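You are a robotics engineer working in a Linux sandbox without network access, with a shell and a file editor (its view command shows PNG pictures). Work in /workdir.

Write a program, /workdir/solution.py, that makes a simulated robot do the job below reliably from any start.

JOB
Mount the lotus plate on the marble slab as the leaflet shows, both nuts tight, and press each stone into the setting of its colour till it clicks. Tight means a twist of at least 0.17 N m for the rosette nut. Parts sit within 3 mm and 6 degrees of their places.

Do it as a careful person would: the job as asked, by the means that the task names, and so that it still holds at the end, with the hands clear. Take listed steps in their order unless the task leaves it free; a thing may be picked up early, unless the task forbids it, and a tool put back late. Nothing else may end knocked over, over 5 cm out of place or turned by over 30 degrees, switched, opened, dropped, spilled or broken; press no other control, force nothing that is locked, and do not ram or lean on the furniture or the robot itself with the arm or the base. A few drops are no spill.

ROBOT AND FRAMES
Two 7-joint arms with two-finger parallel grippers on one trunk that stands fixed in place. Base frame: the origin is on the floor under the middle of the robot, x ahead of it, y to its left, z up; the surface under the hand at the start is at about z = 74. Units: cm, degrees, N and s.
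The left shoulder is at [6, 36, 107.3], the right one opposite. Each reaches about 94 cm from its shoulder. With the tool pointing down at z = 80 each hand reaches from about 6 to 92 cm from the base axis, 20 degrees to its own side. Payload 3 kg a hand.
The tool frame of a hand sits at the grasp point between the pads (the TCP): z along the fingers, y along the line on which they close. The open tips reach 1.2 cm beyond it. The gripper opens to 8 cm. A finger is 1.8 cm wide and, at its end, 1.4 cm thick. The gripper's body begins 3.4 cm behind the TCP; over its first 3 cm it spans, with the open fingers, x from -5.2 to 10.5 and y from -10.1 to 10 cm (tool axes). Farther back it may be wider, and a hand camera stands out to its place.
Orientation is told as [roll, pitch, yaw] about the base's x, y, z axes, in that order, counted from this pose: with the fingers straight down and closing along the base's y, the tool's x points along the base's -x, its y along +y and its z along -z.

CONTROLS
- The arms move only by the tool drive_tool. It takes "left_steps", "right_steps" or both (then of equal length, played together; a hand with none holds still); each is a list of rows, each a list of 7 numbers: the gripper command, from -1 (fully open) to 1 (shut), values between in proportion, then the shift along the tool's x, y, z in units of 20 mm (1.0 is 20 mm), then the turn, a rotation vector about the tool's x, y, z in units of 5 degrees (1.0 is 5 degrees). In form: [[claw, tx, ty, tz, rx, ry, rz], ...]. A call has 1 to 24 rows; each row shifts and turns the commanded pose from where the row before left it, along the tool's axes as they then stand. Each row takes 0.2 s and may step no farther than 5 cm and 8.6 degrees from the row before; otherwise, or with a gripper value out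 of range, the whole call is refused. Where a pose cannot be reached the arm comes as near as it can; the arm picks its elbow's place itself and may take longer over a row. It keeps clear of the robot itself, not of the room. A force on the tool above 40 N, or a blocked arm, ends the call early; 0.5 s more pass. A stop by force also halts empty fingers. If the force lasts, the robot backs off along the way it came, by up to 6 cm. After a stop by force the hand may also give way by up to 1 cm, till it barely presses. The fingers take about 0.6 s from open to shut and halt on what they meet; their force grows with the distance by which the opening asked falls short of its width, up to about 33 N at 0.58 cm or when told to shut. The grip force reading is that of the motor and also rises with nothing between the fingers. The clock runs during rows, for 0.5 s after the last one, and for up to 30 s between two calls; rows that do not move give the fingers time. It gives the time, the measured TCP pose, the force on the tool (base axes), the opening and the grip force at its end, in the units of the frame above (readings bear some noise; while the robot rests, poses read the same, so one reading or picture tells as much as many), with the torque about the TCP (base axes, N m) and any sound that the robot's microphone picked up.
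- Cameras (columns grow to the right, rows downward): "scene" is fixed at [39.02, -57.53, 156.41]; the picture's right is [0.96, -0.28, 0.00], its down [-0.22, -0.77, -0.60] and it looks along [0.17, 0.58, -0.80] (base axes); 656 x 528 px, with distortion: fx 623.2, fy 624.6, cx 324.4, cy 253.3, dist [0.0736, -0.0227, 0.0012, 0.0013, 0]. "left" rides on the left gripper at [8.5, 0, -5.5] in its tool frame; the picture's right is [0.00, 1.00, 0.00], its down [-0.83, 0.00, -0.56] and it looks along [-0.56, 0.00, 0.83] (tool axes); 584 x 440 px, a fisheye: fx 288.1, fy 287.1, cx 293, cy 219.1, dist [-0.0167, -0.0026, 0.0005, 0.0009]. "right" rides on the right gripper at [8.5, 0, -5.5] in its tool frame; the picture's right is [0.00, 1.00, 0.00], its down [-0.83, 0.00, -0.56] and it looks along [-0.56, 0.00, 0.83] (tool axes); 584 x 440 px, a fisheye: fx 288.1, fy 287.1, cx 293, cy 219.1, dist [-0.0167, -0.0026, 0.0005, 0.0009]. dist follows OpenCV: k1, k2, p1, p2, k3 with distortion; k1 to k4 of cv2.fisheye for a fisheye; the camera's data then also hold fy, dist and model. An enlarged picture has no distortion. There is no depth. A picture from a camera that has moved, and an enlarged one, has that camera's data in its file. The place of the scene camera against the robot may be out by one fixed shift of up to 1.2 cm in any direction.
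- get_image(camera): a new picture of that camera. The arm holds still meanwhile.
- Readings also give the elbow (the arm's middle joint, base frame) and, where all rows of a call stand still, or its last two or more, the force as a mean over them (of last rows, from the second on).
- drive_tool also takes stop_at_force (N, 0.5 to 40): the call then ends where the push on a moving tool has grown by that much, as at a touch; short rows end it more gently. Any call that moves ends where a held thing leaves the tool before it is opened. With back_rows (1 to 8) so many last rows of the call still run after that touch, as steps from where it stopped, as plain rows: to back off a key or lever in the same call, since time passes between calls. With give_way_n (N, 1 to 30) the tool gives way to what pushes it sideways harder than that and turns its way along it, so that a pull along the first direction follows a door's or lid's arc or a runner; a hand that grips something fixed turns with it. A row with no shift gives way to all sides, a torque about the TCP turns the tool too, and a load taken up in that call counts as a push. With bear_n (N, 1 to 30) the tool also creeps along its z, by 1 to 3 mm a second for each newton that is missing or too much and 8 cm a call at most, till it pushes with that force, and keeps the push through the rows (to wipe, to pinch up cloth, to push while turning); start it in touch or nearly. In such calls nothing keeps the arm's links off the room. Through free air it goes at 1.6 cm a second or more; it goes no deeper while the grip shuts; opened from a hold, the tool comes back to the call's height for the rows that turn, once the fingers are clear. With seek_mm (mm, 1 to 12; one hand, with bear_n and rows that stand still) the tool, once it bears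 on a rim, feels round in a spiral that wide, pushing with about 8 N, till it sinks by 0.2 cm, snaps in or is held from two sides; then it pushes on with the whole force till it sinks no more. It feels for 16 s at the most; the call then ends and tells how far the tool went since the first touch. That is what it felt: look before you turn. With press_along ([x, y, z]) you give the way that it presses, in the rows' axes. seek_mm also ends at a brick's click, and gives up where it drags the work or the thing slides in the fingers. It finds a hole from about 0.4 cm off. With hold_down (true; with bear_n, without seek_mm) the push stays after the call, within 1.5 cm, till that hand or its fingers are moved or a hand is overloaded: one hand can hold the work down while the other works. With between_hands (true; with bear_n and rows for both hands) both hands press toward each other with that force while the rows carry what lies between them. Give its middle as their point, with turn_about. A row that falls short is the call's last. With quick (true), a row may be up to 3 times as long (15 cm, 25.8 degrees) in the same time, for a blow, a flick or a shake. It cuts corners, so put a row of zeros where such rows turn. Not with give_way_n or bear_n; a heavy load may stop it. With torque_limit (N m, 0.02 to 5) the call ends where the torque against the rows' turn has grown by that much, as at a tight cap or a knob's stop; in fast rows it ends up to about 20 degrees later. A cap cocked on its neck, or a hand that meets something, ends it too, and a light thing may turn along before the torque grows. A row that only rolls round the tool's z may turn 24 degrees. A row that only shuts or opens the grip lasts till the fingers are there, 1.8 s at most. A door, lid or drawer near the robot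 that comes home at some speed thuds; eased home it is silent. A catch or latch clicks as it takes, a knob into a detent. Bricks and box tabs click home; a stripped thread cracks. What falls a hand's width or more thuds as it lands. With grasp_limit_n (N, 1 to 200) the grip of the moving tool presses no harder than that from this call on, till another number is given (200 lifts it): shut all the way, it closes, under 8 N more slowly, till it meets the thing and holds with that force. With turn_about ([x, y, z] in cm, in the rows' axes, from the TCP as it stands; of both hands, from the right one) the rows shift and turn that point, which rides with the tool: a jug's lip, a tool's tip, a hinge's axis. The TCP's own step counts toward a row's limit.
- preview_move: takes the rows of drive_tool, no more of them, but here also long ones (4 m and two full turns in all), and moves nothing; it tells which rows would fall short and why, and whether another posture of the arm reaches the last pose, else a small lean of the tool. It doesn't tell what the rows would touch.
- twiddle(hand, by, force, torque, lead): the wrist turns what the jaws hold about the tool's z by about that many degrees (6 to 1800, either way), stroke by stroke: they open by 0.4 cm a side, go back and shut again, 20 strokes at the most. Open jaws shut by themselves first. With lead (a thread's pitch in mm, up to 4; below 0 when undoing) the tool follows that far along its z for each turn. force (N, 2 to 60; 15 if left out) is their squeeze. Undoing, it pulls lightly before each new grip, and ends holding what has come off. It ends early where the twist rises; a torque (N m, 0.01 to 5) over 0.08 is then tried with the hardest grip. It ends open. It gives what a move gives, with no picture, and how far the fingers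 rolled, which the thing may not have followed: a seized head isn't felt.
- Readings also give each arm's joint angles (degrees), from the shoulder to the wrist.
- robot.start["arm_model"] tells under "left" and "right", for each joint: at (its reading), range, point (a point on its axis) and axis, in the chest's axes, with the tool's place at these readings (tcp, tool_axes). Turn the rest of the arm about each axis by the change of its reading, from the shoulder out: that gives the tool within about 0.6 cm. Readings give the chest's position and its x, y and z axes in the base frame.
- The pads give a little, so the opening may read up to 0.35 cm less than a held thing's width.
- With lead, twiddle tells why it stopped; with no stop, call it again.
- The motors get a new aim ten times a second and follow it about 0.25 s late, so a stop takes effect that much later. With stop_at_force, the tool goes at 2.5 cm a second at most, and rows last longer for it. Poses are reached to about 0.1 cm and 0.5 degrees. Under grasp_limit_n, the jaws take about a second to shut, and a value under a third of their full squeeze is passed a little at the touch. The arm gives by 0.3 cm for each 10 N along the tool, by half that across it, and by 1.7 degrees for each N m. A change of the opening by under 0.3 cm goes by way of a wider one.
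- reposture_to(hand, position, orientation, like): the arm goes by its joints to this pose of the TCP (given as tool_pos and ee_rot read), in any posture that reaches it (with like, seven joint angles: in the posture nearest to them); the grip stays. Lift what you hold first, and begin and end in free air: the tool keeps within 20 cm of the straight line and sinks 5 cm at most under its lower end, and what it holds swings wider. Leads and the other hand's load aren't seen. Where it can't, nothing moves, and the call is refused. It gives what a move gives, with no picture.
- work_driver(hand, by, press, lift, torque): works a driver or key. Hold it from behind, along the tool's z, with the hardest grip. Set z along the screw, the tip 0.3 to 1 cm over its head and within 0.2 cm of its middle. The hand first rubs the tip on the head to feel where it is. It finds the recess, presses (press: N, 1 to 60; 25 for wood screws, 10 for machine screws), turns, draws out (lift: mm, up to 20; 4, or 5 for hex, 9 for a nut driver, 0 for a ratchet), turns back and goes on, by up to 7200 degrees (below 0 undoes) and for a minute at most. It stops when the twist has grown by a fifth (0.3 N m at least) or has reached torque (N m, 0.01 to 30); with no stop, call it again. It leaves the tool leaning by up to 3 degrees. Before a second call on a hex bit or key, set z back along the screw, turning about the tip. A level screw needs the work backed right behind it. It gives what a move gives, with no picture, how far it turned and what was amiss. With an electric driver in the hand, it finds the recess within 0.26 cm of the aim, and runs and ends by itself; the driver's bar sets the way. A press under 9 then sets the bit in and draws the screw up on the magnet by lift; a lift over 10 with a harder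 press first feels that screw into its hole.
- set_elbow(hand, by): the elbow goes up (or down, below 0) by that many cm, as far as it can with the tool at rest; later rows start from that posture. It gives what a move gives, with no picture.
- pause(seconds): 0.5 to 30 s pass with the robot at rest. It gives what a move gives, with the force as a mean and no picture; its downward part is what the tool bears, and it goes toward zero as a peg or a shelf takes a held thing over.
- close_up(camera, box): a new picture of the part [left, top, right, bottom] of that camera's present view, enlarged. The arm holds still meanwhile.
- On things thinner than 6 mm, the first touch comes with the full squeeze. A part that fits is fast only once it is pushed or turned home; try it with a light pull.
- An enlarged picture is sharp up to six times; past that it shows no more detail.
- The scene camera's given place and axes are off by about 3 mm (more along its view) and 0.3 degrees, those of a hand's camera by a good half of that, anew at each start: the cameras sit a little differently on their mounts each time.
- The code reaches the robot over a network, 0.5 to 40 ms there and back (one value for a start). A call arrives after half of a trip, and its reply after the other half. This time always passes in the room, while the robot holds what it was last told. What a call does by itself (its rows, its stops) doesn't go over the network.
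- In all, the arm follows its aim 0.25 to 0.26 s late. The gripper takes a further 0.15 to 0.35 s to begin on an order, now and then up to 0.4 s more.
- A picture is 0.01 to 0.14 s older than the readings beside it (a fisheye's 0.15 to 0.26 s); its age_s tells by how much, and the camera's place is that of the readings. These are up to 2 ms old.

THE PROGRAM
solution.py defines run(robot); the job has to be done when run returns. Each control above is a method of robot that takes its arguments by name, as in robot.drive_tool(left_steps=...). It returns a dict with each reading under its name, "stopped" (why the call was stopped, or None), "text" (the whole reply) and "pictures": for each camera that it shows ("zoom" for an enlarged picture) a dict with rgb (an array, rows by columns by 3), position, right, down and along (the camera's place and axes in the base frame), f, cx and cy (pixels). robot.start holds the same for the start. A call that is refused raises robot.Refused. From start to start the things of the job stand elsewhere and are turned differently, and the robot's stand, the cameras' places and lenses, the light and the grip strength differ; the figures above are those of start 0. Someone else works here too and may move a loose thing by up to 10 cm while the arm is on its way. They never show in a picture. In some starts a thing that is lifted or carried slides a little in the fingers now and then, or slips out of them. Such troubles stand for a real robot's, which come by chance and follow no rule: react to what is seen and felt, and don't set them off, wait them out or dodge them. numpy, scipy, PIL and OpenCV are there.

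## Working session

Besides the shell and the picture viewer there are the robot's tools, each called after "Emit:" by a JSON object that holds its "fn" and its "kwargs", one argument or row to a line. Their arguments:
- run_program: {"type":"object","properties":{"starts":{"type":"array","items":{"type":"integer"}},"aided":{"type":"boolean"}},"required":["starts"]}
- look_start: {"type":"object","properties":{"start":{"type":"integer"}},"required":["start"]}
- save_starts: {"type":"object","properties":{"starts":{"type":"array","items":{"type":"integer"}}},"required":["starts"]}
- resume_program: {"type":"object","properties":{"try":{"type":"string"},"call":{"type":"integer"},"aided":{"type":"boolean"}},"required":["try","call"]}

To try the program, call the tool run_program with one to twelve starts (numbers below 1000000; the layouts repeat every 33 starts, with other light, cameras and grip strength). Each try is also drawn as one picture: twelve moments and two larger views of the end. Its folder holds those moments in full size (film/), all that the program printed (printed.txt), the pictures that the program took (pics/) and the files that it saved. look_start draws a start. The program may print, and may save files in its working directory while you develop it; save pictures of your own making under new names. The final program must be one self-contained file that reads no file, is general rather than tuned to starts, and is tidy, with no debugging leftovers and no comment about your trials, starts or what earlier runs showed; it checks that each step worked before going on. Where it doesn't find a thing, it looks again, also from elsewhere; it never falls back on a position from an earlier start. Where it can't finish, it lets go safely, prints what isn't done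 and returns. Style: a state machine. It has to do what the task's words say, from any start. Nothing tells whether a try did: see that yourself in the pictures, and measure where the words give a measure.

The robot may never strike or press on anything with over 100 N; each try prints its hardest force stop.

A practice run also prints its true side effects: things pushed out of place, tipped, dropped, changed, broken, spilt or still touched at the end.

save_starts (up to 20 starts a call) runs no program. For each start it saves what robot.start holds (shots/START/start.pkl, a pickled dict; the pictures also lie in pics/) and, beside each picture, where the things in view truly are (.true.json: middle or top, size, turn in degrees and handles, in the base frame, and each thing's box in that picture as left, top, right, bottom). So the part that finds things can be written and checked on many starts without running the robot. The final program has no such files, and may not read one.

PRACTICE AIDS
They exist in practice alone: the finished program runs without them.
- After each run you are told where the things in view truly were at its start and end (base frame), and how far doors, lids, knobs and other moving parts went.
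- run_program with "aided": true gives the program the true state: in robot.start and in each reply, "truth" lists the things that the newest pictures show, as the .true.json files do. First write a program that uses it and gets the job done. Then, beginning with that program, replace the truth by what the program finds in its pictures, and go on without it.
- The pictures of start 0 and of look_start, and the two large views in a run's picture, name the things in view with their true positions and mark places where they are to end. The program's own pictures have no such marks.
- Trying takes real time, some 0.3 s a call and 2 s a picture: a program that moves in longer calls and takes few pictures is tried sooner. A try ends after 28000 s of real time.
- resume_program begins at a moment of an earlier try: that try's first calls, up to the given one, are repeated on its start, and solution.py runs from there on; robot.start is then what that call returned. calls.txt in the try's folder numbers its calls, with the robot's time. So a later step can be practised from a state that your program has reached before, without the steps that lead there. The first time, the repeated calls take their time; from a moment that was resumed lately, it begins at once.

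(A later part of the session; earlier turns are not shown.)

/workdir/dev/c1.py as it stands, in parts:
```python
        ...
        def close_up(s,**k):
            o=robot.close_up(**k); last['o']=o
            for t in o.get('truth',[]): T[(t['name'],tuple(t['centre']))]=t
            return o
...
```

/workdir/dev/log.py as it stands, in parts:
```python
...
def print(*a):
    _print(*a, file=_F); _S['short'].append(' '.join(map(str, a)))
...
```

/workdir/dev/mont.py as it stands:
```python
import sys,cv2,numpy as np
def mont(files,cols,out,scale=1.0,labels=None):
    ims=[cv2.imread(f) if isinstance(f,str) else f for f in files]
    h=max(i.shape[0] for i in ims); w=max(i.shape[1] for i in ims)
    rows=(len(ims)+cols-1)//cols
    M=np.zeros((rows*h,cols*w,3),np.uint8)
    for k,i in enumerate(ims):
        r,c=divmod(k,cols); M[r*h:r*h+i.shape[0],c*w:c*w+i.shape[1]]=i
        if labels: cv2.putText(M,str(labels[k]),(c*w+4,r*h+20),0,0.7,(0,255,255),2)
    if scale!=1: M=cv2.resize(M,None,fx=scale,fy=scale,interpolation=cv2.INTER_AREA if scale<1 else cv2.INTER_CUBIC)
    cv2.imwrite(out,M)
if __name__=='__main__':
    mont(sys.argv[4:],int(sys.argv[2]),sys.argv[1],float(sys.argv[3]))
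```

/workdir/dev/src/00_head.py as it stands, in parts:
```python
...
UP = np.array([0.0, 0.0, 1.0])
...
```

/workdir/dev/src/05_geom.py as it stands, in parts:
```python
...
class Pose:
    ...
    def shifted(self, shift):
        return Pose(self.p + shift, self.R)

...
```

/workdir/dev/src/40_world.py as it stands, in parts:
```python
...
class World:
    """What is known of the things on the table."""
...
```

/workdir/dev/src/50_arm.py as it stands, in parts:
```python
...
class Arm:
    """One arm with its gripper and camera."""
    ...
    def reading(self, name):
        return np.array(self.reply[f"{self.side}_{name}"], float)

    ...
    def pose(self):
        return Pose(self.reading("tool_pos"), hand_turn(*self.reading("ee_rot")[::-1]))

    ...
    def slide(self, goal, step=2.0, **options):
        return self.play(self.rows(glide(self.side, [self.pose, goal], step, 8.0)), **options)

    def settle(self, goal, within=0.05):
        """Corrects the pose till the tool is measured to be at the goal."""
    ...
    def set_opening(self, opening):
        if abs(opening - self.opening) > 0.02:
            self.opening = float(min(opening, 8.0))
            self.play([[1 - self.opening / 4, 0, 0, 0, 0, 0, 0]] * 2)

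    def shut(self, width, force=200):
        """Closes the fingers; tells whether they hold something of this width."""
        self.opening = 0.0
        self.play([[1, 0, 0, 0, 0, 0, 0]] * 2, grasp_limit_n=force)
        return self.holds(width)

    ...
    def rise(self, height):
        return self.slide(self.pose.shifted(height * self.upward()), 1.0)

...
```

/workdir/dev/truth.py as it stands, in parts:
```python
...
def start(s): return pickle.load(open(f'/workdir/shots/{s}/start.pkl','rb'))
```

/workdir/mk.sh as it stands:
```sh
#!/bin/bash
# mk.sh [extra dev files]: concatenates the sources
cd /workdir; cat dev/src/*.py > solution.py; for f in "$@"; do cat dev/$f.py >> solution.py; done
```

```bash
cd /workdir; sed -n 255,290p runs/021_start130/log.txt | cut -c1-200; cat dev/src/28_evidence.py dev/src/27_colours.py dev/src/10_pic.py
```

```text
    stopped stopped in row 8 (right hand): the force on the tool changed by as much as was asked; the commanded pose now l
    push yellow [ 0.12 -0.08 -0.01] [ 1.7 -1.9 -0.5] ['snap']
> locate_part ['green'] r t=1017 cpu=104
    pic 74
    pic 75
> plan_pick ['green'] r t=1024 cpu=106
    plan ('green', [56.11, -30.74, 76.04], 0) press_stone right 2.9 [50. -6. -0.] [-0.02  0.    1.15] 1.0 [('green stone', [56.2, -30.8, 76.0], 0)]
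> pick ['green'] r t=1024 cpu=106
    pic 76
> press_stone ['green'] r t=1039 cpu=107
    pic 77
    hold green [ 0.   -0.    0.01] 2.29 2.47 2.39
    pic 78
    plate [ 0.02 -0.03  0.  ]
    heard snap
    stopped stopped in row 8 (right hand): the force on the tool changed by as much as was asked; the commanded pose now l
    push green [ 0.01 -0.08  0.05] [ 0.9 -2.4  0.3] ['snap']
    heard pop
> locate_part ['pink'] r t=1051 cpu=107
    pic 79
    pic 80
> plan_pick ['pink'] r t=1061 cpu=111
    plan ('pink', [85.36, -26.25, 76.04], 0) press_stone right 4.0 [170.  12.   0.] [0.04 0.   1.15] 1.0 [('pink stone', [85.4, -26.3, 76.0], 0)]
> pick ['pink'] r t=1061 cpu=112
    pic 81
> press_stone ['pink'] r t=1080 cpu=112
    pic 82
    hold pink [-0.01 -0.    0.03] 2.06 3.13 3.1
    pic 83
    plate [ 0.01  0.06 -0.  ]
    heard snap
    stopped stopped in row 7 (right hand): the force on the tool changed by as much as was asked; the commanded pose now l
    push pink [-0.05 -0.    0.03] [-1.7 -1.8 -1.3] ['snap']
> locate_part ['orange'] r t=1094 cpu=113
    pic 84
    pic 85
SURFACES = [name for name in COLOURS if name != "ground"]
COLOUR_STEP, COLOUR_LOW, COLOUR_CELLS = 0.05, np.array([-2.2, -2.8, -2.0]), np.array([88, 88, 72])


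@functools.cache
def colour_odds():
    """For each cell of colour and each surface: how much likelier that surface is than anything else, as a logarithm."""
    colours = np.float32(np.indices(COLOUR_CELLS).reshape(3, -1).T * COLOUR_STEP + COLOUR_LOW)
    density = {name: 1e-5 for name in COLOURS}
    for name, clusters in COLOURS.items():
        for share, *numbers in np.array(clusters) / 100:
            spread = np.zeros((3, 3))
            spread[np.tril_indices(3)] = numbers[3:]
            distance = (((colours - numbers[:3]) @ np.linalg.inv(spread).T) ** 2).sum(-1)
            density[name] = density[name] + share / np.linalg.det(spread) * (1 + distance / 8) ** -5.5
    anything = density["ground"] + 0.03 * sum(density[name] for name in SURFACES) + 0.01
    return np.float32([np.clip(np.log(density[name] / anything), -3, 3) for name in SURFACES])


class Clues:
    """What each pixel of a picture says for or against each surface."""

    def __init__(self, picture, pale=(), muted=()):
        """White counts for little before the `pale` hulls, and no colour counts before the `muted` ones."""
        self.picture, self.camera = picture, picture.camera
        red, green, blue = np.moveaxis(np.log(picture.balanced(0.8) + 0.12), -1, 0)
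        colours = np.stack([red - green, blue - green, (red + green + blue) / 3], -1)
        cells = np.clip(np.round((colours - COLOUR_LOW) / COLOUR_STEP).astype(int), 0, COLOUR_CELLS - 1)
        self.odds = dict(zip(SURFACES, colour_odds()[:, np.ravel_multi_index(np.moveaxis(cells, -1, 0), COLOUR_CELLS)]))
        # Shadows are as dark as the black stone, but no golden ring runs round them.
        self.size = self.scale(picture.spot(BOARD_Z))
        ringed = cv2.morphologyEx(green - blue, cv2.MORPH_BLACKHAT, np.ones((int(0.6 * self.size) * 2 + 1,) * 2, np.uint8))
        dark = self.odds["black"]
        self.odds["black"] = np.minimum(dark, 0.4) + np.clip(20 * ringed - 1.2, 0, 2.6) * (dark > -2.9)
        self.mute(pale, ["white"], 0.4)
        self.mute([*muted, *picture.fingers])

    def mute(self, hulls, surfaces=SURFACES, most=0.0):
        covered = self.picture.covered(hulls)
        for name in surfaces:
            self.odds[name][covered] = np.minimum(self.odds[name][covered], most)
        self.layers = {}

    def scale(self, point):
        """Pixels to the cm at that point."""
        return self.picture.focal[0] / max(self.camera.local(point)[2], 1.0)

    def layer(self, kind, blur):
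        """The odds of brass and of this kind's gem as one image; for a nut, brass and the grain of the picture."""
        if (kind, blur) not in self.layers:
            others = [self.odds[kind]] if kind != "nut" else self.grain
            self.layers[kind, blur] = cv2.GaussianBlur(np.dstack([self.odds["brass"], *others]), (0, 0), blur)
        return self.layers[kind, blur]

    def grain(self):
        """How marked the slope of brightness is, and its doubled direction as cosine and sine."""
        down, right = np.gradient(np.log(self.picture.balanced(1.5)[..., :2].mean(-1) + 0.12))
        steep = right ** 2 + down ** 2
        return [part / (steep + 0.006 ** 2) for part in (steep, right ** 2 - down ** 2, 2 * right * down)]


# ---------------------------------------------------------------------------------------------- colours

# Clusters of each surface's colour, as logarithms of (red/green, blue/green, brightness) against the board's:
# share in per cent, then in hundredths the mean and the lower triangle of the spread.
COLOURS = {
    "ground": [(46, 0, -2, 1, 5, 0, 6, -2, 8, 19), (28, -11, -9, 11, 5, 0, 6, 0, 6, 19),
               (15, 22, -36, 50, 5, -1, 7, -7, 7, 22), (4, -8, -17, -41, 6, -2, 7, -7, 8, 23),
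               (4, 23, -37, -12, 6, -1, 7, 2, 4, 28), (1, 4, -7, 89, 5, -2, 6, -8, 13, 21),
               (1, -1, -11, -51, 6, 2, 6, -3, 4, 21), (1, 4, -29, -97, 13, -15, 12, 4, 2, 21),
               (1, 19, -36, -130, 17, -3, 7, -6, -8, 17), (2, 28, -57, -18, 5, -6, 7, -15, 18, 18)],
    "brass": [(50, 24, -89, 34, 5, -3, 8, -6, 4, 22), (38, 21, -87, -47, 6, 0, 10, 3, 4, 20),
              (9, 28, -90, -28, 11, -25, 17, 8, 5, 33), (3, 6, -33, 100, 7, -15, 21, -8, 10, 17)],
    "red": [(57, 151, 13, -21, 25, 9, 7, -6, 2, 21), (43, 97, -3, 23, 26, 4, 6, -16, 2, 19)],
    "teal": [(77, -121, 0, 40, 25, -1, 5, 4, 7, 20), (23, -85, -4, 23, 21, 0, 5, 29, 6, 26)],
    "black": [(95, 2, -4, -48, 6, 0, 8, 9, -10, 39), (5, 22, -30, -44, 10, 0, 11, 1, -3, 20)],
    "white": [(82, 4, -6, 96, 5, -2, 7, -2, 6, 17), (18, 5, -12, 48, 4, -1, 5, 1, 7, 29)],
    "yellow": [(86, 18, -145, 30, 5, -7, 37, -6, 12, 26), (14, 11, -88, 64, 9, -2, 17, -5, 5, 12)],
    "green": [(68, -123, -61, -13, 24, 2, 5, -9, 3, 25), (32, -65, -50, 17, 20, 5, 8, 3, 10, 17)],
    "pink": [(81, 49, 15, 70, 9, 0, 6, -5, 4, 15), (19, 54, 14, 20, 5, 1, 6, 2, 7, 33)],
    "orange": [(65, 72, -86, 16, 5, -6, 13, -5, -7, 28), (35, 58, -57, 47, 10, -10, 14, -9, 3, 13)],
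    "purple": [(67, 68, 92, 17, 9, 10, 7, 10, 8, 26), (33, 45, 59, 38, 12, 14, 9, -5, 2, 21)],
    "blue": [(78, -38, 77, -4, 14, -8, 7, 0, 10, 26), (22, -15, 56, 35, 9, -10, 11, 5, -8, 19)],
}

# ---------------------------------------------------------------------------------------------- pictures

def camera_pose(data):
    return Pose(data["position"], np.column_stack([data["right"], data["down"], data["along"]]))


class Picture:
    """An enlarged picture. All of a camera's pictures share its `mount` (error of place) and `grey` (the board's colour)."""

    def __init__(self, data, mount, grey, fingers=()):
        self.rgb = np.asarray(data["rgb"])
        self.told = camera_pose(data)
        self.focal = np.array([data["f"], data.get("fy", data["f"])])
        self.centre = np.array([data["cx"], data["cy"]])
        self.mount, self.grey, self.fingers = mount, grey, fingers

    @property
    def camera(self):
        return self.told.nudged(self.mount)

    def pixels(self, points, camera=None):
        q = (camera or self.camera).local(points)
        return self.centre + self.focal * q[..., :2] / np.maximum(q[..., 2:], 0.1)

    def shows(self, pixels, border=2):
        return ((pixels > border) & (pixels < np.array(self.rgb.shape[1::-1]) - 1 - border)).all(-1)

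    def sample(self, image, pixels):
        pixels = pixels.astype(np.float32)
        return cv2.remap(image, pixels[..., 0], pixels[..., 1], cv2.INTER_LINEAR, borderMode=cv2.BORDER_REPLICATE)

    def spot(self, level, pixel=None):
        """The point at that height which is seen at the pixel, or else in the middle of the picture."""
        pixel = np.array(self.rgb.shape[1::-1]) / 2 if pixel is None else pixel
        ray = self.camera.R @ np.r_[(pixel - self.centre) / self.focal, 1]
        return self.camera.p + ray * (level - self.camera.p[2]) / ray[2]

    def covered(self, hulls):
        """The pixels that show any of these convex hulls of points."""
        mask, camera = np.zeros(self.rgb.shape[:2], np.uint8), self.camera
        for points in hulls:
            if camera.local(points)[:, 2].min() > 0.5:
                cv2.fillConvexPoly(mask, cv2.convexHull(np.round(self.pixels(points, camera)).astype(np.int32)), 1)
        return mask > 0

    def balanced(self, blur):
        """The picture, smoothed, in units of the board's colour."""
        return cv2.GaussianBlur(np.float32(self.rgb / self.grey), (0, 0), blur)
```

```bash
cd /workdir; cat runs/021_start130/printed.txt | cut -c1-900; awk '$2>1036 && $2<1054' runs/021_start130/calls.txt | cut -c1-400; grep -c pop runs/0*/log.txt runs/0*/printed.txt 2>/dev/null | grep -v ":0"
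```

```text
cpu 126; set down teal | set down teal | pick: the fingers met something on their way down | set down black | The plate is mounted, both nuts are tight and all stones are set. | VERDICT stones OK [[8.8, 0.0, 1.3], [-8.8, -0.0, 1.3]]
839 1036.1 s drive_tool
840 1037.4 s drive_tool
841 1038.8 s drive_tool
842 1039.0 s preview_move
843 1042.5 s drive_tool
844 1043.5 s pause
845 1043.5 s close_up
846 1044.7 s pause
847 1044.7 s close_up
848 1045.8 s drive_tool
849 1046.5 s drive_tool
850 1048.6 s drive_tool
851 1050.0 s drive_tool
852 1051.3 s drive_tool
853 1051.4 s preview_move
runs/021_start130/log.txt:1
```

```bash
cd /workdir; cat > dev/showpics.py <<'E'
import sys,glob,cv2
sys.path.insert(0,'/workdir/dev')
from mont import mont
d='/workdir/runs/'+sys.argv[1]
files=sorted(glob.glob(d+'/pics/*_zoom.png'),key=lambda f:int(f.split('/')[-1].split('_')[0]))
ks=[int(k) for k in sys.argv[4:]]
S=int(sys.argv[3])
mont([cv2.resize(cv2.imread(files[k]),(S,S),interpolation=cv2.INTER_AREA) for k in ks],int(sys.argv[2]),'/workdir/view/a.png',1.0,ks)
E
python3 dev/showpics.py 021_start110 4 300 51 52 53 54 55 56 60 61
```

```text
(no output)
```

View /workdir/view/a.png

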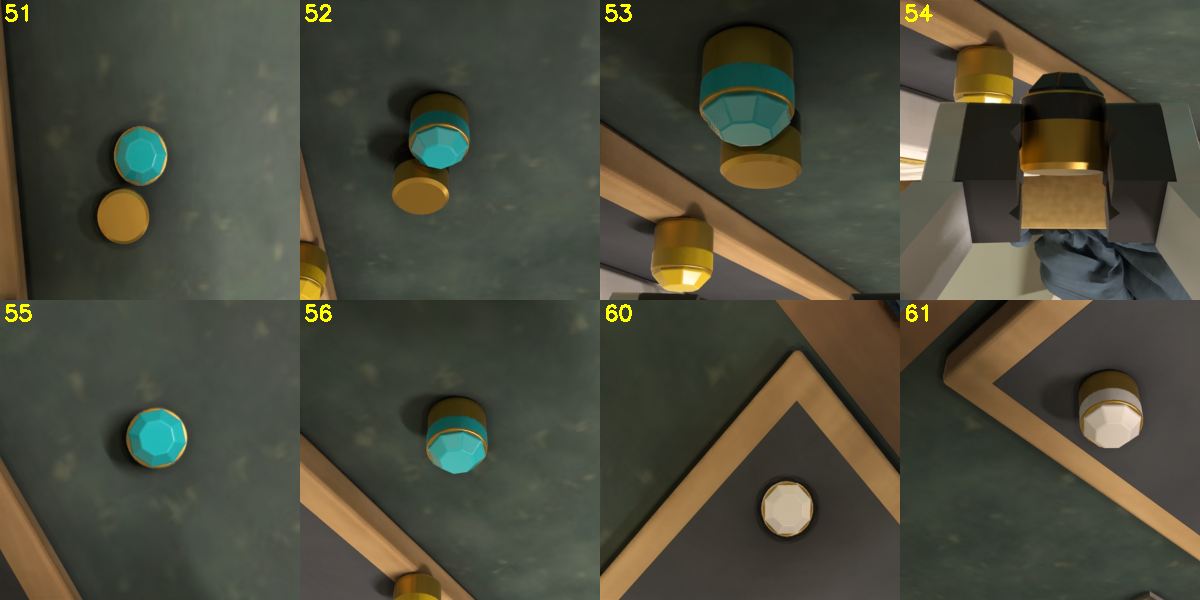

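```bash
cd /workdir; cat runs/021_start110/printed.txt | cut -c1-1300; python3 dev/showpics.py 021_start110 3 440 62 63 64 65 66 67; ls runs/021_start110/pics | sed -n 100,112p
```

```text
cpu 185; pick: it is no longer where it was | pick: it slipped as it was lifted | set down teal | locate_part: there is no free view of the place | locate_part: there is no free view of the place | locate_part: there is no free view of the place | locate_part: there is no free view of the place | locate_part: there is no free view of the place | locate_part: there is no free view of the place | locate_part: there is no free view of the place | locate_part: there is no free view of the place | locate_part: there is no free view of the place | Not done: black | VERDICT [('black', [4.23, -24.8, -3.9])] [[-8.8, 0.1, 1.3], [8.8, 0.0, 1.3]]
1270_zoom.png
1282_zoom.json
1282_zoom.png
1284_zoom.json
1284_zoom.png
1297_zoom.json
1297_zoom.png
129_zoom.json
129_zoom.png
1301_zoom.json
1301_zoom.png
1306_zoom.json
1306_zoom.png
```

View /workdir/view/a.png

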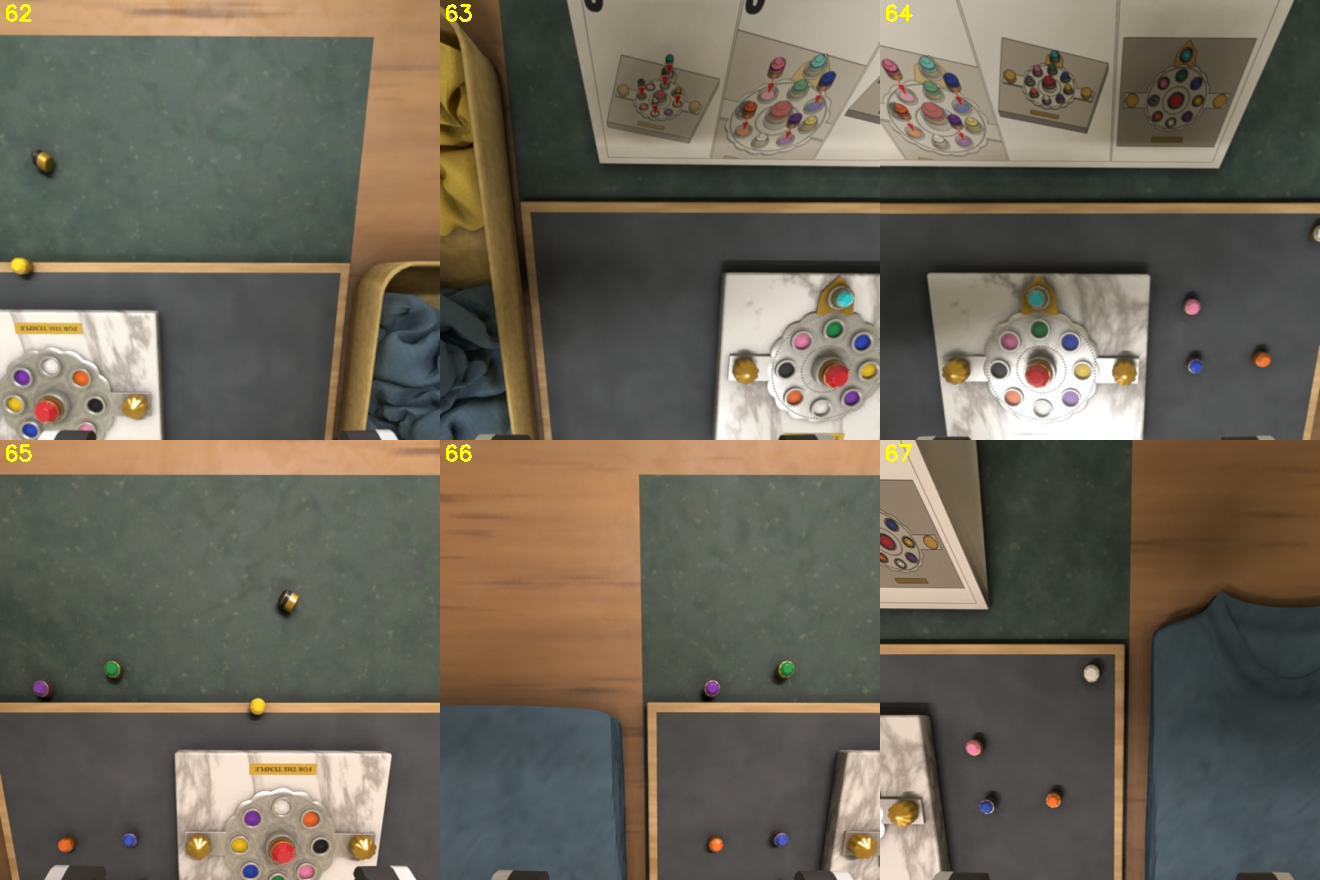

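```bash
cd /workdir; python3 dev/showpics.py 021_start130 3 440 77 78 82 83 87 88; awk '{d=$2-p; p=$2; if ($3=="s" && NR>845 && NR<856) print $1, d, $4}' runs/021_start130/calls.txt; grep -n "heard" runs/021_start130/log.txt | tr '\n' ' '; ls runs/021_start130/film
```

```text
846 1.2 pause
847 0 close_up
848 1.1 drive_tool
849 0.7 drive_tool
850 2.1 drive_tool
851 1.4 drive_tool
852 1.3 drive_tool
853 0.1 preview_move
854 3.5 drive_tool
855 1.9 drive_tool
150:    heard snap 188:    heard snap 224:    heard snap 239:    heard snap 254:    heard snap 269:    heard snap 272:    heard pop 285:    heard snap 300:    heard snap 315:    heard snap 330:    heard snap 00_0s.png
01_63s.png
02_103s.png
03_147s.png
04_207s.png
05_287s.png
06_442s.png
07_605s.png
08_785s.png
09_928s.png
10_1085s.png
11_1222s.png
```

View /workdir/view/a.png

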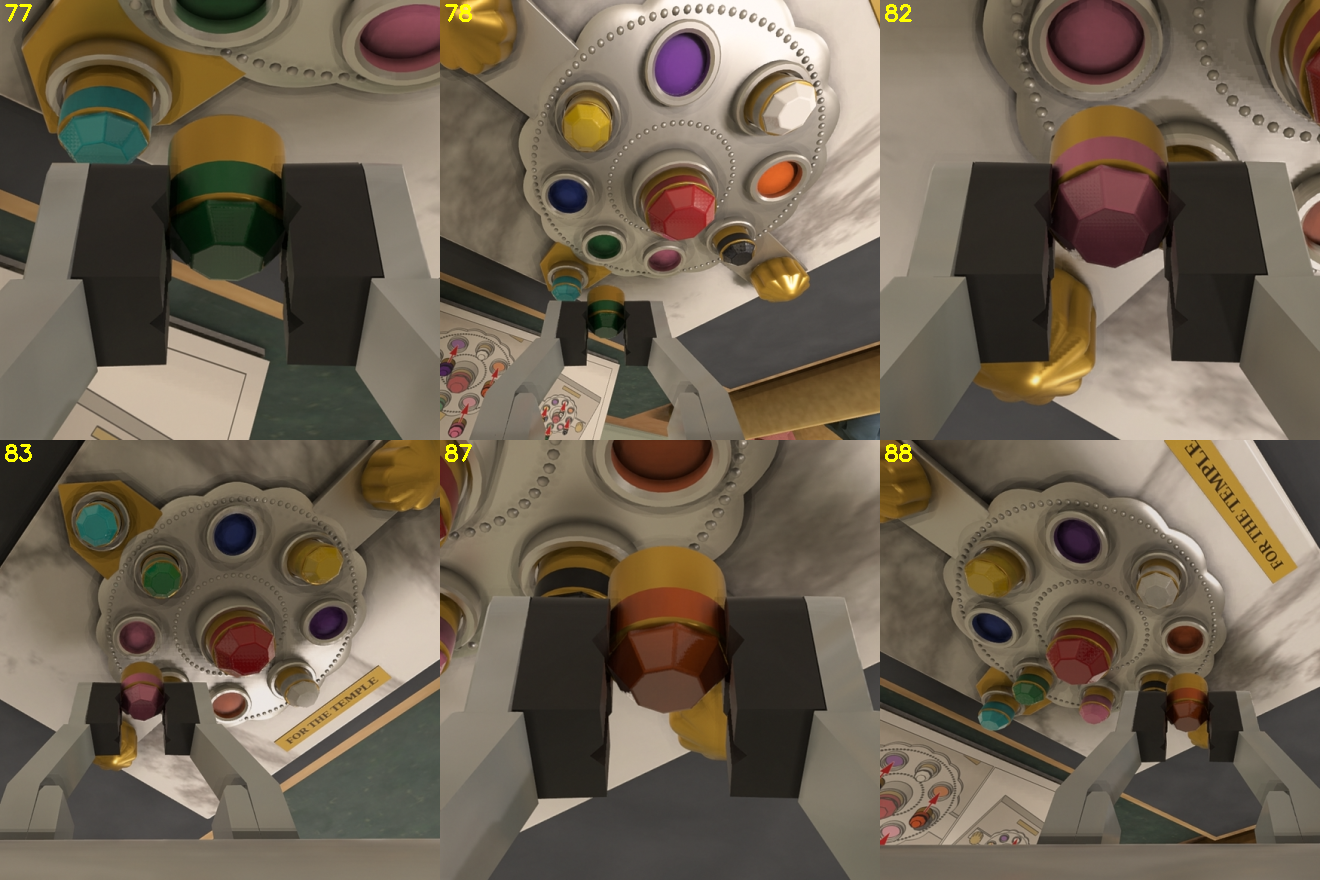

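```bash
cd /workdir; cat > dev/exp_pop.py <<'E'

np.set_printoptions(suppress=True, linewidth=200)
def run(robot):
    w=World(); a=Arm(robot,'right',w); a.opening=0.0
    def stone():
        r=robot.close_up(camera='right',box=[200,200,400,400])
        return [{k:v for k,v in t.items() if k not in('box','name','size')} for t in r['truth'] if t['name']=='green stone']
    def say(tag): 
        print(tag,a.pose.p.round(2),a.reading('ft_force'),a.gap,a.sounds); a.sounds=[]
    print(robot.start.get('heard'),stone()); say('start'); home=a.pose
    a.set_opening(2.03); say('opened'); print(stone())
    a.rise(3.5); say('rose'); print(stone())
    a.slide(home,0.5); a.settle(home); a.shut(1.58); say('regrip')
    for i in range(14):
        a.slide(a.pose.shifted(0.06*UP)); s=list(a.sounds); say('pull')
        if s: break
    print(stone())
    a.slide(a.pose.shifted(0.3*UP)); a.set_opening(2.03); say('let go loose'); print(stone())
    a.settle(home.shifted(0.25*UP)); a.shut(1.58); say('regrip'); print(stone())
    for i in range(12):
        a.slide(a.pose.shifted(-0.05*UP)); s=list(a.sounds); say('push')
        if s: break
    print(stone()); home=a.pose
    for i in range(8):
        a.slide(a.pose.shifted(0.06*a.pose.R[:,1])); s=list(a.sounds); say('side')
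        if s: break
    a.set_opening(2.03); say('opened'); print(stone())
    a.rise(3.5); say('rose')
E
./mk.sh exp_pop
```

```text
(no output)
```

Emit:
{"fn": "resume_program", "kwargs": {
  "try": "021_start130",
  "call": 850,
  "aided": true
}}

```text
start 130: the program ran to its end; ended at 1108 s after 61 calls; force stops 1, the hardest at 40 N; side effects: none; picture: runs/025_start130/film.png
truly, at the start (base frame, cm): marble slab middle [71.0, -5.0, 77.0], turned -90.0 degrees; lotus plate middle [75.5, 17.8, 76.0], turned 0.0 degrees; rosette nut middle [51.3, -12.0, 74.9], turned 105.0 degrees; rosette nut middle [56.3, 16.9, 76.1], turned 15.0 degrees; white stone middle [77.4, -20.8, 76.0], turned 85.0 degrees; purple stone middle [87.0, -29.6, 76.0], turned -66.0 degrees; orange stone middle [71.5, -26.8, 76.0], turned 68.0 degrees; teal stone middle [89.5, -22.1, 74.8], turned -83.0 degrees; pink stone middle [85.4, -26.3, 76.0], turned -3.0 degrees; green stone middle [56.2, -30.8, 76.0], turned 159.0 degrees; black stone middle [86.9, -1.4, 76.0], turned 80.0 degrees; red stone middle [65.1, -21.4, 76.5], turned 77.0 degrees; blue stone middle [58.9, -19.2, 76.0], turned -165.0 degrees; yellow stone middle [86.1, -10.4, 76.0], turned 73.0 degrees; blue work t-shirt middle [69.9, 39.1, 79.0]; grey work board middle [72.0, -5.0, 74.6], turned -90.0 degrees
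truly, at the end (base frame, cm): marble slab middle [71.0, -4.9, 77.0], turned -90.0 degrees; lotus plate middle [72.8, -5.1, 78.2], turned -91.0 degrees; rosette nut middle [67.2, -11.0, 78.6], turned -10.0 degrees; rosette nut middle [71.0, 3.9, 78.7], turned 175.0 degrees; white stone middle [77.5, -20.7, 76.0], turned 85.0 degrees; purple stone middle [87.0, -29.6, 76.0], turned -66.0 degrees; orange stone middle [71.5, -26.8, 76.0], turned 68.0 degrees; teal stone middle [89.5, -22.0, 74.8], turned -84.0 degrees; pink stone middle [85.4, -26.3, 76.0], turned -3.0 degrees; green stone middle [56.3, -30.8, 76.0], turned 158.0 degrees; black stone middle [86.8, -1.3, 76.0], turned 79.0 degrees; red stone middle [64.6, -21.3, 76.5], turned 72.0 degrees; blue stone middle [58.9, -19.2, 76.0], turned -165.0 degrees; yellow stone middle [86.1, -10.4, 76.0], turned 77.0 degrees; grey work board middle [72.0, -5.0, 74.6], turned -90.0 degrees; plaque leaflet middle [101.7, -10.1, 87.3], turned -89.0 degrees
6.9]}]
rose [75.26 -6.08 83.47] [0.1 0.4 0. ] 1.99 []
[{'centre': [56.3, -30.8, 76.0], 'yaw': 158.0, 'tilt': 0, 'foot_top_z': [75.2, 76.9]}]
regrip [75.27 -6.15 80.01] [ 0.2 -0.3 -0.1] 0.0 []
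pull [75.25 -6.04 80.03] [ 0.1 -1.5 -0.7] 0.0 []
pull [75.24 -6.06 80.14] [ 0.7  0.5 -0.7] 0.0 []
pull [75.26 -6.07 80.26] [-0.2  0.1  0.2] 0.0 []
pull [75.25 -6.07 80.28] [-1.   0.5 -0.3] 0.0 []
pull [75.33 -6.01 80.34] [-0.3  0.4  0.6] 0.0 []
pull [75.33 -6.   80.35] [-0.1  0.3 -0.2] 0.0 []
pull [75.33 -6.   80.35] [-0.8 -0.4 -0.4] 0.0 []
pull [75.25 -6.06 80.47] [-0.5 -0.6  1. ] 0.0 []
pull [75.26 -6.06 80.46] [-0.4 -0.2  0.2] 0.0 []
pull [75.26 -6.03 80.58] [ 0.1  0.6 -0.5] 0.0 []
pull [75.26 -6.05 80.67] [ 0.6  0.3 -0.5] 0.0 []
pull [75.26 -6.06 80.65] [ 0.3  0.7 -0.1] 0.0 []
pull [75.32 -6.06 80.8 ] [ 0.7 -0.3 -0.2] 0.0 []
pull [75.35 -6.05 80.93] [ 0.4 -0.2 -0.4] 0.0 []
[{'centre': [56.3, -30.8, 76.0], 'yaw': 158.0, 'tilt': 0, 'foot_top_z': [75.2, 76.9]}]
let go loose [75.34 -6.04 81.1 ] [0.8 0.3 1.2] 2.0 []
[{'centre': [56.3, -30.8, 76.0], 'yaw': 158.0, 'tilt': 0, 'foot_top_z': [75.2, 76.9]}]
regrip [75.27 -6.08 80.27] [-0.6  0.1 -0.6] 0.0 []
[{'centre': [56.3, -30.8, 76.0], 'yaw': 158.0, 'tilt': 0, 'foot_top_z': [75.2, 76.9]}]
push [75.28 -6.08 80.15] [-0.4 -0.7 -0.1] 0.0 []
push [75.28 -6.08 80.17] [ 0.  -0.3  0.4] 0.0 []
push [75.32 -6.21 80.07] [-0.4 -1.   0.8] 0.0 []
push [75.32 -6.19 80.08] [ 0.4 -0.3  0.1] 0.0 []
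push [75.33 -6.17 79.95] [ 0.4 -0.9  0.8] 0.0 []
push [75.32 -6.17 79.94] [ 0.   0.1 -0.3] 0.0 []
push [75.3  -6.17 79.85] [-0.4  0.5 -0.1] 0.0 []
push [75.28 -6.06 79.73] [ 0.6  0.1 -0.1] 0.0 []
push [75.29 -6.07 79.74] [-0.6 -0.4  0.5] 0.0 []
push [75.29 -6.07 79.74] [ 0.5 -0.7 -0.4] 0.0 []
push [75.25 -6.08 79.63] [-0.4 -0.2  0.7] 0.0 []
push [75.26 -6.08 79.64] [-0.1 -0.2 -0.5] 0.0 []
[{'centre': [56.3, -30.8, 76.0], 'yaw': 158.0, 'tilt': 0, 'foot_top_z': [75.2, 76.9]}]
side [75.23 -6.09 79.63] [-0.3  0.2 -0.5] 0.0 []
side [75.17 -5.99 79.62] [-0.3  0.3 -0.4] 0.0 []
side [75.17 -5.98 79.53] [-0.2  0.4  0.2] 0.0 []
side [75.18 -5.87 79.54] [ 0.  -0.7  0.5] 0.0 []
side [75.04 -5.9  79.52] [ 0.  -0.5 -0.1] 0.0 []
side [75.04 -5.8  79.54] [ 0.2 -0.2  0.5] 0.0 []
side [75.03 -5.77 79.62] [-0.7 -0.8  0.1] 0.0 []
side [75.   -5.7  79.65] [-1.   0.1 -0.4] 0.0 []
opened [74.99 -5.69 79.65] [ 0.1  1.1 -0.1] 1.98 []
[{'centre': [56.3, -30.8, 76.0], 'yaw': 158.0, 'tilt': 0, 'foot_top_z': [75.2, 76.9]}]
rose [74.97 -5.68 83.08] [ 0.2 -0.3  0. ] 1.98 []
```

```bash
cd /workdir; for d in runs/00* runs/01[0-9]_start12 runs/02[234]*; do n=$(grep -n "torque_limit" $d/solution.py 2>/dev/null | grep -v "0.07\|not in k" | cut -c1-190); [ -n "$n" ] && echo "$d: $n"; done | head -40; for r in 022 023; do echo == $r; tail -22 runs/${r}_start108/solution.py; cat runs/${r}_start108/printed.txt | cut -c1-330; done
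```

```text
== 022
        return [(t['centre'],t['yaw']) for t in r['truth'] if 'nut' in t['name'] and t['centre'][2]>78][0]
    c,y=nut(); st=dict(y=y,tot=0)
    def moved():
        y=nut()[1]; d=(st['y']-y+30)%360-30; st['y']=y; st['tot']+=d; return d
    def ready(force):
        a.set_opening(3.3); a.roll(angles_of('left',a.pose)[1]-90 or .01)
        a.settle(Pose([*nut()[0][:2],77.4+0.8+TIP],a.pose.R)); a.shut(2.45,force)
    for i in range(10):
        ready(5); a.roll(90,6); d=moved(); print('light',d,a.reading('grasp_force'))
        if d<20: break
    st['tot']=0
    def rep(n): moved(); print(n,st['tot'],a.gap,a.reading('grasp_force'),a.reply['stopped'],a.reply.get('heard'))
    ready(10); a.roll(60,3); rep('10N')
    ready(200); rep('shut'); o=[]
    for i in range(22):
        a.roll(2); t=a.twist(5); moved(); o.append(f"{st['tot']:.0f}/{t:.2f}/{a.gap}")
    print(*o)
    for step in (2,6,12,24):
        for k in range(2):
            ready(200); a.roll(72,step); rep(f'step {step}')
    a.set_opening(3.3); a.roll(angles_of('left',a.pose)[1]-60 or .01)
    a.reply=robot.twiddle(hand='left',by=90,force=60,torque=0.4,lead=1.0); rep('twiddle'); print(a.reply['text'][-200:].replace('\n',';'))
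light 1.0 5.2
10N 0.0 2.47 8.2 None None
shut 0.0 2.49 21.0 None None
2/0.06/2.49 4/0.03/2.49 5/0.07/2.49 5/0.04/2.49 5/0.07/2.5 5/0.05/2.51 5/0.05/2.51 5/0.03/2.51 5/0.02/2.52 5/0.04/2.51 5/-0.08/2.51 5/-0.03/2.5 5/-0.08/2.46 4/-0.09/2.47 4/-0.02/2.46 5/0.06/2.46 6/0.05/2.46 8/0.07/2.46 9/0.09/2.46 10/0.18/2.44 10/0.21/2.43 11/0.06/2.49
step 2 12.0 2.44 21.1 None None
step 2 12.0 2.44 20.7 None None
step 6 13.0 2.45 20.6 None None
step 6 13.0 2.45 20.9 None None
step 12 13.0 2.46 20.8 None None
step 12 13.0 2.46 21.2 None None
step 24 13.0 2.46 20.6 None None
step 24 13.0 2.49 21.0 None None
twiddle 13.0 3.86 0.1 None None
15.0, 160.6, -11.9, 64.5, -6.9];right_elbow: [-10.8, -37.69, 135.34];chest position: [0.0, 0.01, 107.29];chest axes: [[1.0, 0.0, 0.0], [0.0, 1.0, 0.0], [0.0, 0.0, 1.0]];fingers rolled: 90.0;strokes: 2
== 023
        r=robot.close_up(camera='left',box=[240,260,340,360])
        return [(t['centre'],t['yaw']) for t in r['truth'] if 'nut' in t['name'] and t['centre'][2]>78][0]
    def ready(force,z=0.8,off=0):
        a.set_opening(3.3); a.roll(angles_of('left',a.pose)[1]-60 or .01)
        a.settle(Pose([*nut()[0][:2],77.4+z+TIP],a.pose.R).nudged([off,0,0,0,0,0])); a.shut(2.45,force)
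    def samples(n):
        m=[]
        for _ in range(n):
            a.reply=robot.pause(seconds=0.5); m.append(-a.reading('moment')@a.pose.axis)
        return np.array(m)
    ready(200); a.roll(-60,6); print('undone',nut()[1]); ready(200); o=[]
    for i in range(36):
        a.roll(2); m=samples(8 if i>10 else 3); o.append(f"{nut()[1]:.0f}/{m.mean():.2f}/{m.std():.2f}/{a.gap}")
        if i==28: print(np.sort(samples(30)).round(2))
    print(*o)
    for z,off in((0.8,0),(0.8,0),(0.6,0),(1.15,0),(0.8,0.5),(0.8,-0.5),(0.8,0.8),(0.8,-0.8)):
        ready(200,z,off); o=[]
        for i in range(18):
            a.roll(2.5) if not off else a.play([[1,0,0,0,0,0,.5]],turn_about=[-off,0,0])
            m=samples(2); o.append(f"{m.mean():.2f}")
        print(z,off,nut()[1],a.gap,*o)
    a.set_opening(3.3); a.rise(3)
undone -158.0
[-0.07 -0.06 -0.06 -0.06 -0.05 -0.05 -0.05 -0.04 -0.04 -0.04 -0.04 -0.04 -0.04 -0.04 -0.04 -0.03 -0.03 -0.03 -0.03 -0.03 -0.02 -0.02 -0.02 -0.02 -0.01 -0.01 -0.01 -0.   -0.    0.02]
-159/-0.01/0.02/2.5 -161/-0.00/0.02/2.5 -163/-0.01/0.02/2.5 -165/-0.01/0.01/2.5 -167/0.00/0.00/2.5 -169/-0.01/0.03/2.5 -171/-0.01/0.02/2.5 -173/-0.00/0.02/2.5 -175/-0.01/0.02/2.5 -177/0.01/0.02/2.5 -179/0.00/0.01/2.5 179/-0.01/0.01/2.5 177/-0.00/0.01/2.5 175/-0.02/0.03/2.5 173/-0.00/0.01/2.5 171/-0.01/0.02/2.5 170/0.00/0.02/2.5 
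0.8 0 134.0 2.43 0.04 0.10 0.17 0.14 0.14 0.08 0.06 0.06 0.02 -0.02 0.06 -0.09 -0.07 -0.14 -0.06 -0.10 0.02 0.12
0.8 0 133.0 2.45 -0.09 0.01 0.12 0.12 0.19 0.12 0.06 0.12 0.10 0.08 0.07 0.05 -0.06 -0.06 -0.04 -0.07 0.05 0.09
0.6 0 132.0 2.42 -0.08 0.01 0.00 0.05 0.14 0.19 0.08 0.11 0.07 0.12 0.05 0.04 -0.03 0.04 -0.07 -0.15 -0.22 0.03
1.15 0 131.0 2.42 -0.00 -0.05 -0.04 0.08 0.13 0.16 0.16 0.05 0.15 0.11 0.03 0.13 -0.04 0.05 -0.12 -0.13 -0.20 0.03
0.8 0.5 130.0 2.42 -0.04 -0.13 -0.06 0.09 -0.02 0.16 0.18 0.13 0.11 0.18 0.07 -0.01 0.06 0.02 0.12 0.08 -0.05 -0.05
0.8 -0.5 127.0 2.41 -0.01 -0.04 -0.12 -0.04 0.14 0.29 0.23 0.16 0.18 0.18 0.24 0.25 0.07 0.13 0.08 0.08 0.09 0.18
0.8 0.8 126.0 2.3 -0.05 0.06 -0.07 0.04 0.03 -0.03 0.17 0.13 0.15 0.08 0.05 -0.06 -0.03 0.01 0.09 0.09 0.07 0.06
0.8 -0.8 126.0 2.33 -0.12 -0.07 -0.07 -0.07 0.02 0.07 0.12 0.18 0.03 0.16 0.08 0.13 -0.00 -0.07 -0.00 0.07 0.09 0.13
```

```bash
cd /workdir; cat runs/021_start107/printed.txt | cut -c1-1300; awk '/locate_part \[.black/,/locate_part \[.orange/' runs/021_start107/log.txt | grep -v "plate \[\|heard\|stopped stopped in row . (.* hand): the force" | cut -c1-230 | sed 's/^    pic/p/' | tr '\n' ';' | sed "s/\['[a-z]*'\]//g; s/ cpu=[0-9]*//g" | cut -c1-6000
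```

```text
cpu 170; set down nut | set down nut | locate_part: there is no free view of the place | locate_part: there is no free view of the place | locate_part: there is no free view of the place | locate_part: there is no free view of the place | locate_part: there is no free view of the place | locate_part: there is no free view of the place | locate_part: there is no free view of the place | locate_part: there is no free view of the place | locate_part: there is no free view of the place | pick: it is no longer where it was | set down white | set_down: the right hand was stopped on its way: stopped in row 1 (rig | pick: no way was found to grip it | pick: no way was found to grip it | pick: no way was found to grip it | pick: no way was found to grip it | pick: no way was found to grip it | pick: no way was found to grip it | pick: no way was found to grip it | pick: no way was found to grip it | Not done: black, pink | VERDICT [('black', [27.31, -9.28, -2.7]), ('pink', [11.29, 16.1, -3.9])] [[-8.8, -0.0, 1.3], [8.8, -0.1, 1.3]]
> locate_part  r t=753;p 52;p 53;> locate_part  l t=765;p 54;locate_part: there is no free view of the place;> recover  l t=772;> locate_part  l t=772;p 55;locate_part: there is no free view of the place;> recover  l t=774;> locate_part  l t=774;p 56;locate_part: there is no free view of the place;> recover  l t=777;> locate_part  l t=777;p 57;locate_part: there is no free view of the place;> recover  l t=780;> locate_part  l t=780;p 58;locate_part: there is no free view of the place;> recover  l t=783;> locate_part  l t=783;p 59;locate_part: there is no free view of the place;> recover  l t=786;> locate_part  l t=786;p 60;locate_part: there is no free view of the place;> recover  l t=789;> locate_part  l t=789;p 61;locate_part: there is no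 free view of the place;> recover  l t=792;> locate_part  l t=792;p 62;locate_part: there is no free view of the place;> recover  l t=795;> give_up  l t=795;> locate_part  l t=795;p 63;p 64;> plan_pick  r t=811;    plan ('white', [92.73, -20.98, 76.04], 0) set_down right 5.4 [184.  42.   0.] [-0.69  0.    0.99] 1.0 [('white stone', [92.7, -21.0, 76.0], 0)];> pick  r t=811;p 65;pick: it is no longer where it was;> recover  r t=819;> locate_part  r t=819;p 66;p 67;> plan_pick  r t=825;    plan ('white', [92.71, -20.99, 76.04], 0) set_down right 7.2 [ 13. -30.   0.] [-0.08  0.    1.17] 1.0 [('white stone', [92.7, -21.0, 76.0], 0)];> pick  r t=825;p 68;> set_down  r t=847;p 69;    hold white [-0.02  0.   -0.04] 1.35 1.72 1.57;> locate_part  r t=858;p 70;p 71;> plan_pick  r t=864;    plan ('white', [57.92, -6.09, 74.83], 0) press_stone right 2.8 [10.  0.  0.] [0.   0.   1.15] 1.0 [('white stone', [57.9, -6.1, 74.8], 0)];> pick  r t=864;p 72;> press_stone  r t=878;p 73;    hold white [-0.   -0.    0.06] 2.82 1.18 1.15;p 74;    push white [ 0.02 -0.06 -0.04] [-0.3 -0.2  0.5] ;> locate_part  r t=891;p 75;p 76;> plan_pick  r t=898;    plan ('yellow', [63.47, 2.74, 76.04], 0) press_stone right 3.1 [-20.  -6.   0.] [-0.02  0.    1.15] 1.0 [('yellow stone', [63.5, 2.7, 76.0], 0)];> pick  r t=898;p 77;> press_stone  r t=911;p 78;    hold yellow [-0.   -0.   -0.03] 1.64 2.72 2.59;p 79;    push yellow [-0.07 -0.03 -0.18] [ 0.3 -0.2 -0.5] [];    stopped stopped in row 3 (right hand): it sank and bears again, or is held from two sides; the commanded pose is now t;    seek yellow [ 0.05 -0.04  0.05] [ 0.2 -0.1  0.3]  stopped in row 3 (right hand): it sank and bears again, or is held from two sides; the commanded pose is now the measured one;> locate_part  r t=926;p 80;p 81;> plan_pick  r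 t=937;    plan ('green', [88.3, -26.09, 76.04], 0) press_stone right 4.6 [170.  24.   0.] [-0.73  0.    1.16] 1.0 [('green stone', [88.3, -26.1, 76.0], 0)];> pick  r t=937;p 82;> press_stone  r t=952;p 83;    hold green [-0.07  0.    0.16] 1.32 1.32 1.09;p 84;    push green [ 0.14  0.05 -0.27] [-0.1 -1.1  0. ] [];    stopped stopped in row 3 (right hand): it sank and bears again, or is held from two sides; the commanded pose is now t;    seek green [-0.05  0.09 -0.05] [ 0.7  0.3 -0.4]  stopped in row 3 (right hand): it sank and bears again, or is held from two sides; the commanded pose is now the measured one;> locate_part  r t=966;p 85;p 86;> plan_pick  r t=974;    plan ('pink', [91.43, -11.17, 76.04], 0) set_down right 7.9 [203.  42.   0.] [-0.29  0.    1.09] 1.0 [('pink stone', [91.4, -11.2, 76.0], 0)];> pick  r t=974;p 87;> set_down  r t=990;p 88;    hold pink [0. 0. 0.] 0.0 0.0 0.0;    stopped stopped in row 1 (right hand): the held thing left the tool; the commanded pose is now the measured one;set_down: the right hand was stopped on its way: stopped in row 1 (right hand): the held thing left the tool; the commanded pose is now the measured one;> recover  r t=992;> locate_part  r t=993;> search  r t=993;p 89;p 90;> locate_part  r t=1000;p 91;p 92;> plan_pick  r t=1007;> pick  r t=1007;pick: no way was found to grip it;> recover  r t=1007;> locate_part  r t=1007;p 93;p 94;> plan_pick  r t=1018;> pick  r t=1018;pick: no way was found to grip it;> recover  r t=1018;> locate_part  r t=1018;p 95;p 96;> plan_pick  r t=1028;> pick  r t=1028;pick: no way was found to grip it;> recover  r t=1028;> locate_part  r t=1028;p 97;p 98;> plan_pick  r t=1038;> pick  r t=1038;pick: no way was found to grip it;> recover  r t=1038;> locate_part  r t=1038;p 99;p 100;> plan_pick  r t=1048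;> pick  r t=1048;pick: no way was found to grip it;> recover  r t=1048;> locate_part  r t=1048;p 101;p 102;> plan_pick  r t=1058;> pick  r t=1058;pick: no way was found to grip it;> recover  r t=1058;> locate_part  r t=1058;p 103;p 104;> plan_pick  r t=1068;> pick  r t=1068;pick: no way was found to grip it;> recover  r t=1068;> locate_part  r t=1068;p 105;p 106;> plan_pick  r t=1078;> pick  r t=1078;pick: no way was found to grip it;> recover  r t=1078;> give_up  r t=1078;> locate_part  r t=1078;
```

```bash
cd /workdir; grep "parts\|slab" runs/021_start107/log.txt | head -3 | cut -c1-700; python3 dev/showpics.py 021_start107 4 330 52 53 54 65 85 86 87 88 89 90 91 92
```

```text
    parts [('white', 34.0, 29.0, 37), ('white', 34.0, 3.0, 48), ('white', 34.0, -1.0, 56), ('nut', 65.0, 17.0, 152), ('yellow', 63.0, 3.0, 21), ('black', 79.0, 27.0, 86), ('red', 68.0, -15.0, 9), ('white', 93.0, -21.0, 22), ('pink', 91.0, -11.0, 21), ('green', 88.0, -26.0, 19), ('purple', 74.0, -19.0, 25), ('nut', 57.0, -11.0, 41), ('white', 34.0, -12.0, 87), ('white', 34.0, -13.0, 58), ('orange', 61.0, -19.0, 11), ('blue', 59.0, -16.0, 8), ('teal', 58.0, -20.0, 20), ('white', 34.0, -11.0, 54), ('white', 34.0, -30.0, 33), ('white', 34.0, 34.0, 51), ('white', 33.0, 2.0, 73), ('white', 34.0, 27.0, 37), ('white', 34.0, -32.0, 40)]
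> measure_slab ['plate'] r t=33 cpu=33
    slab [76.07  0.04 77.4 ] -90.06 0.0 [array([-0.22, -0.01,  0.24,  0.02, -0.01,  0.08]), array([ 0.  , -0.09,  0.43, -0.06,  0.04,  0.15])]
```

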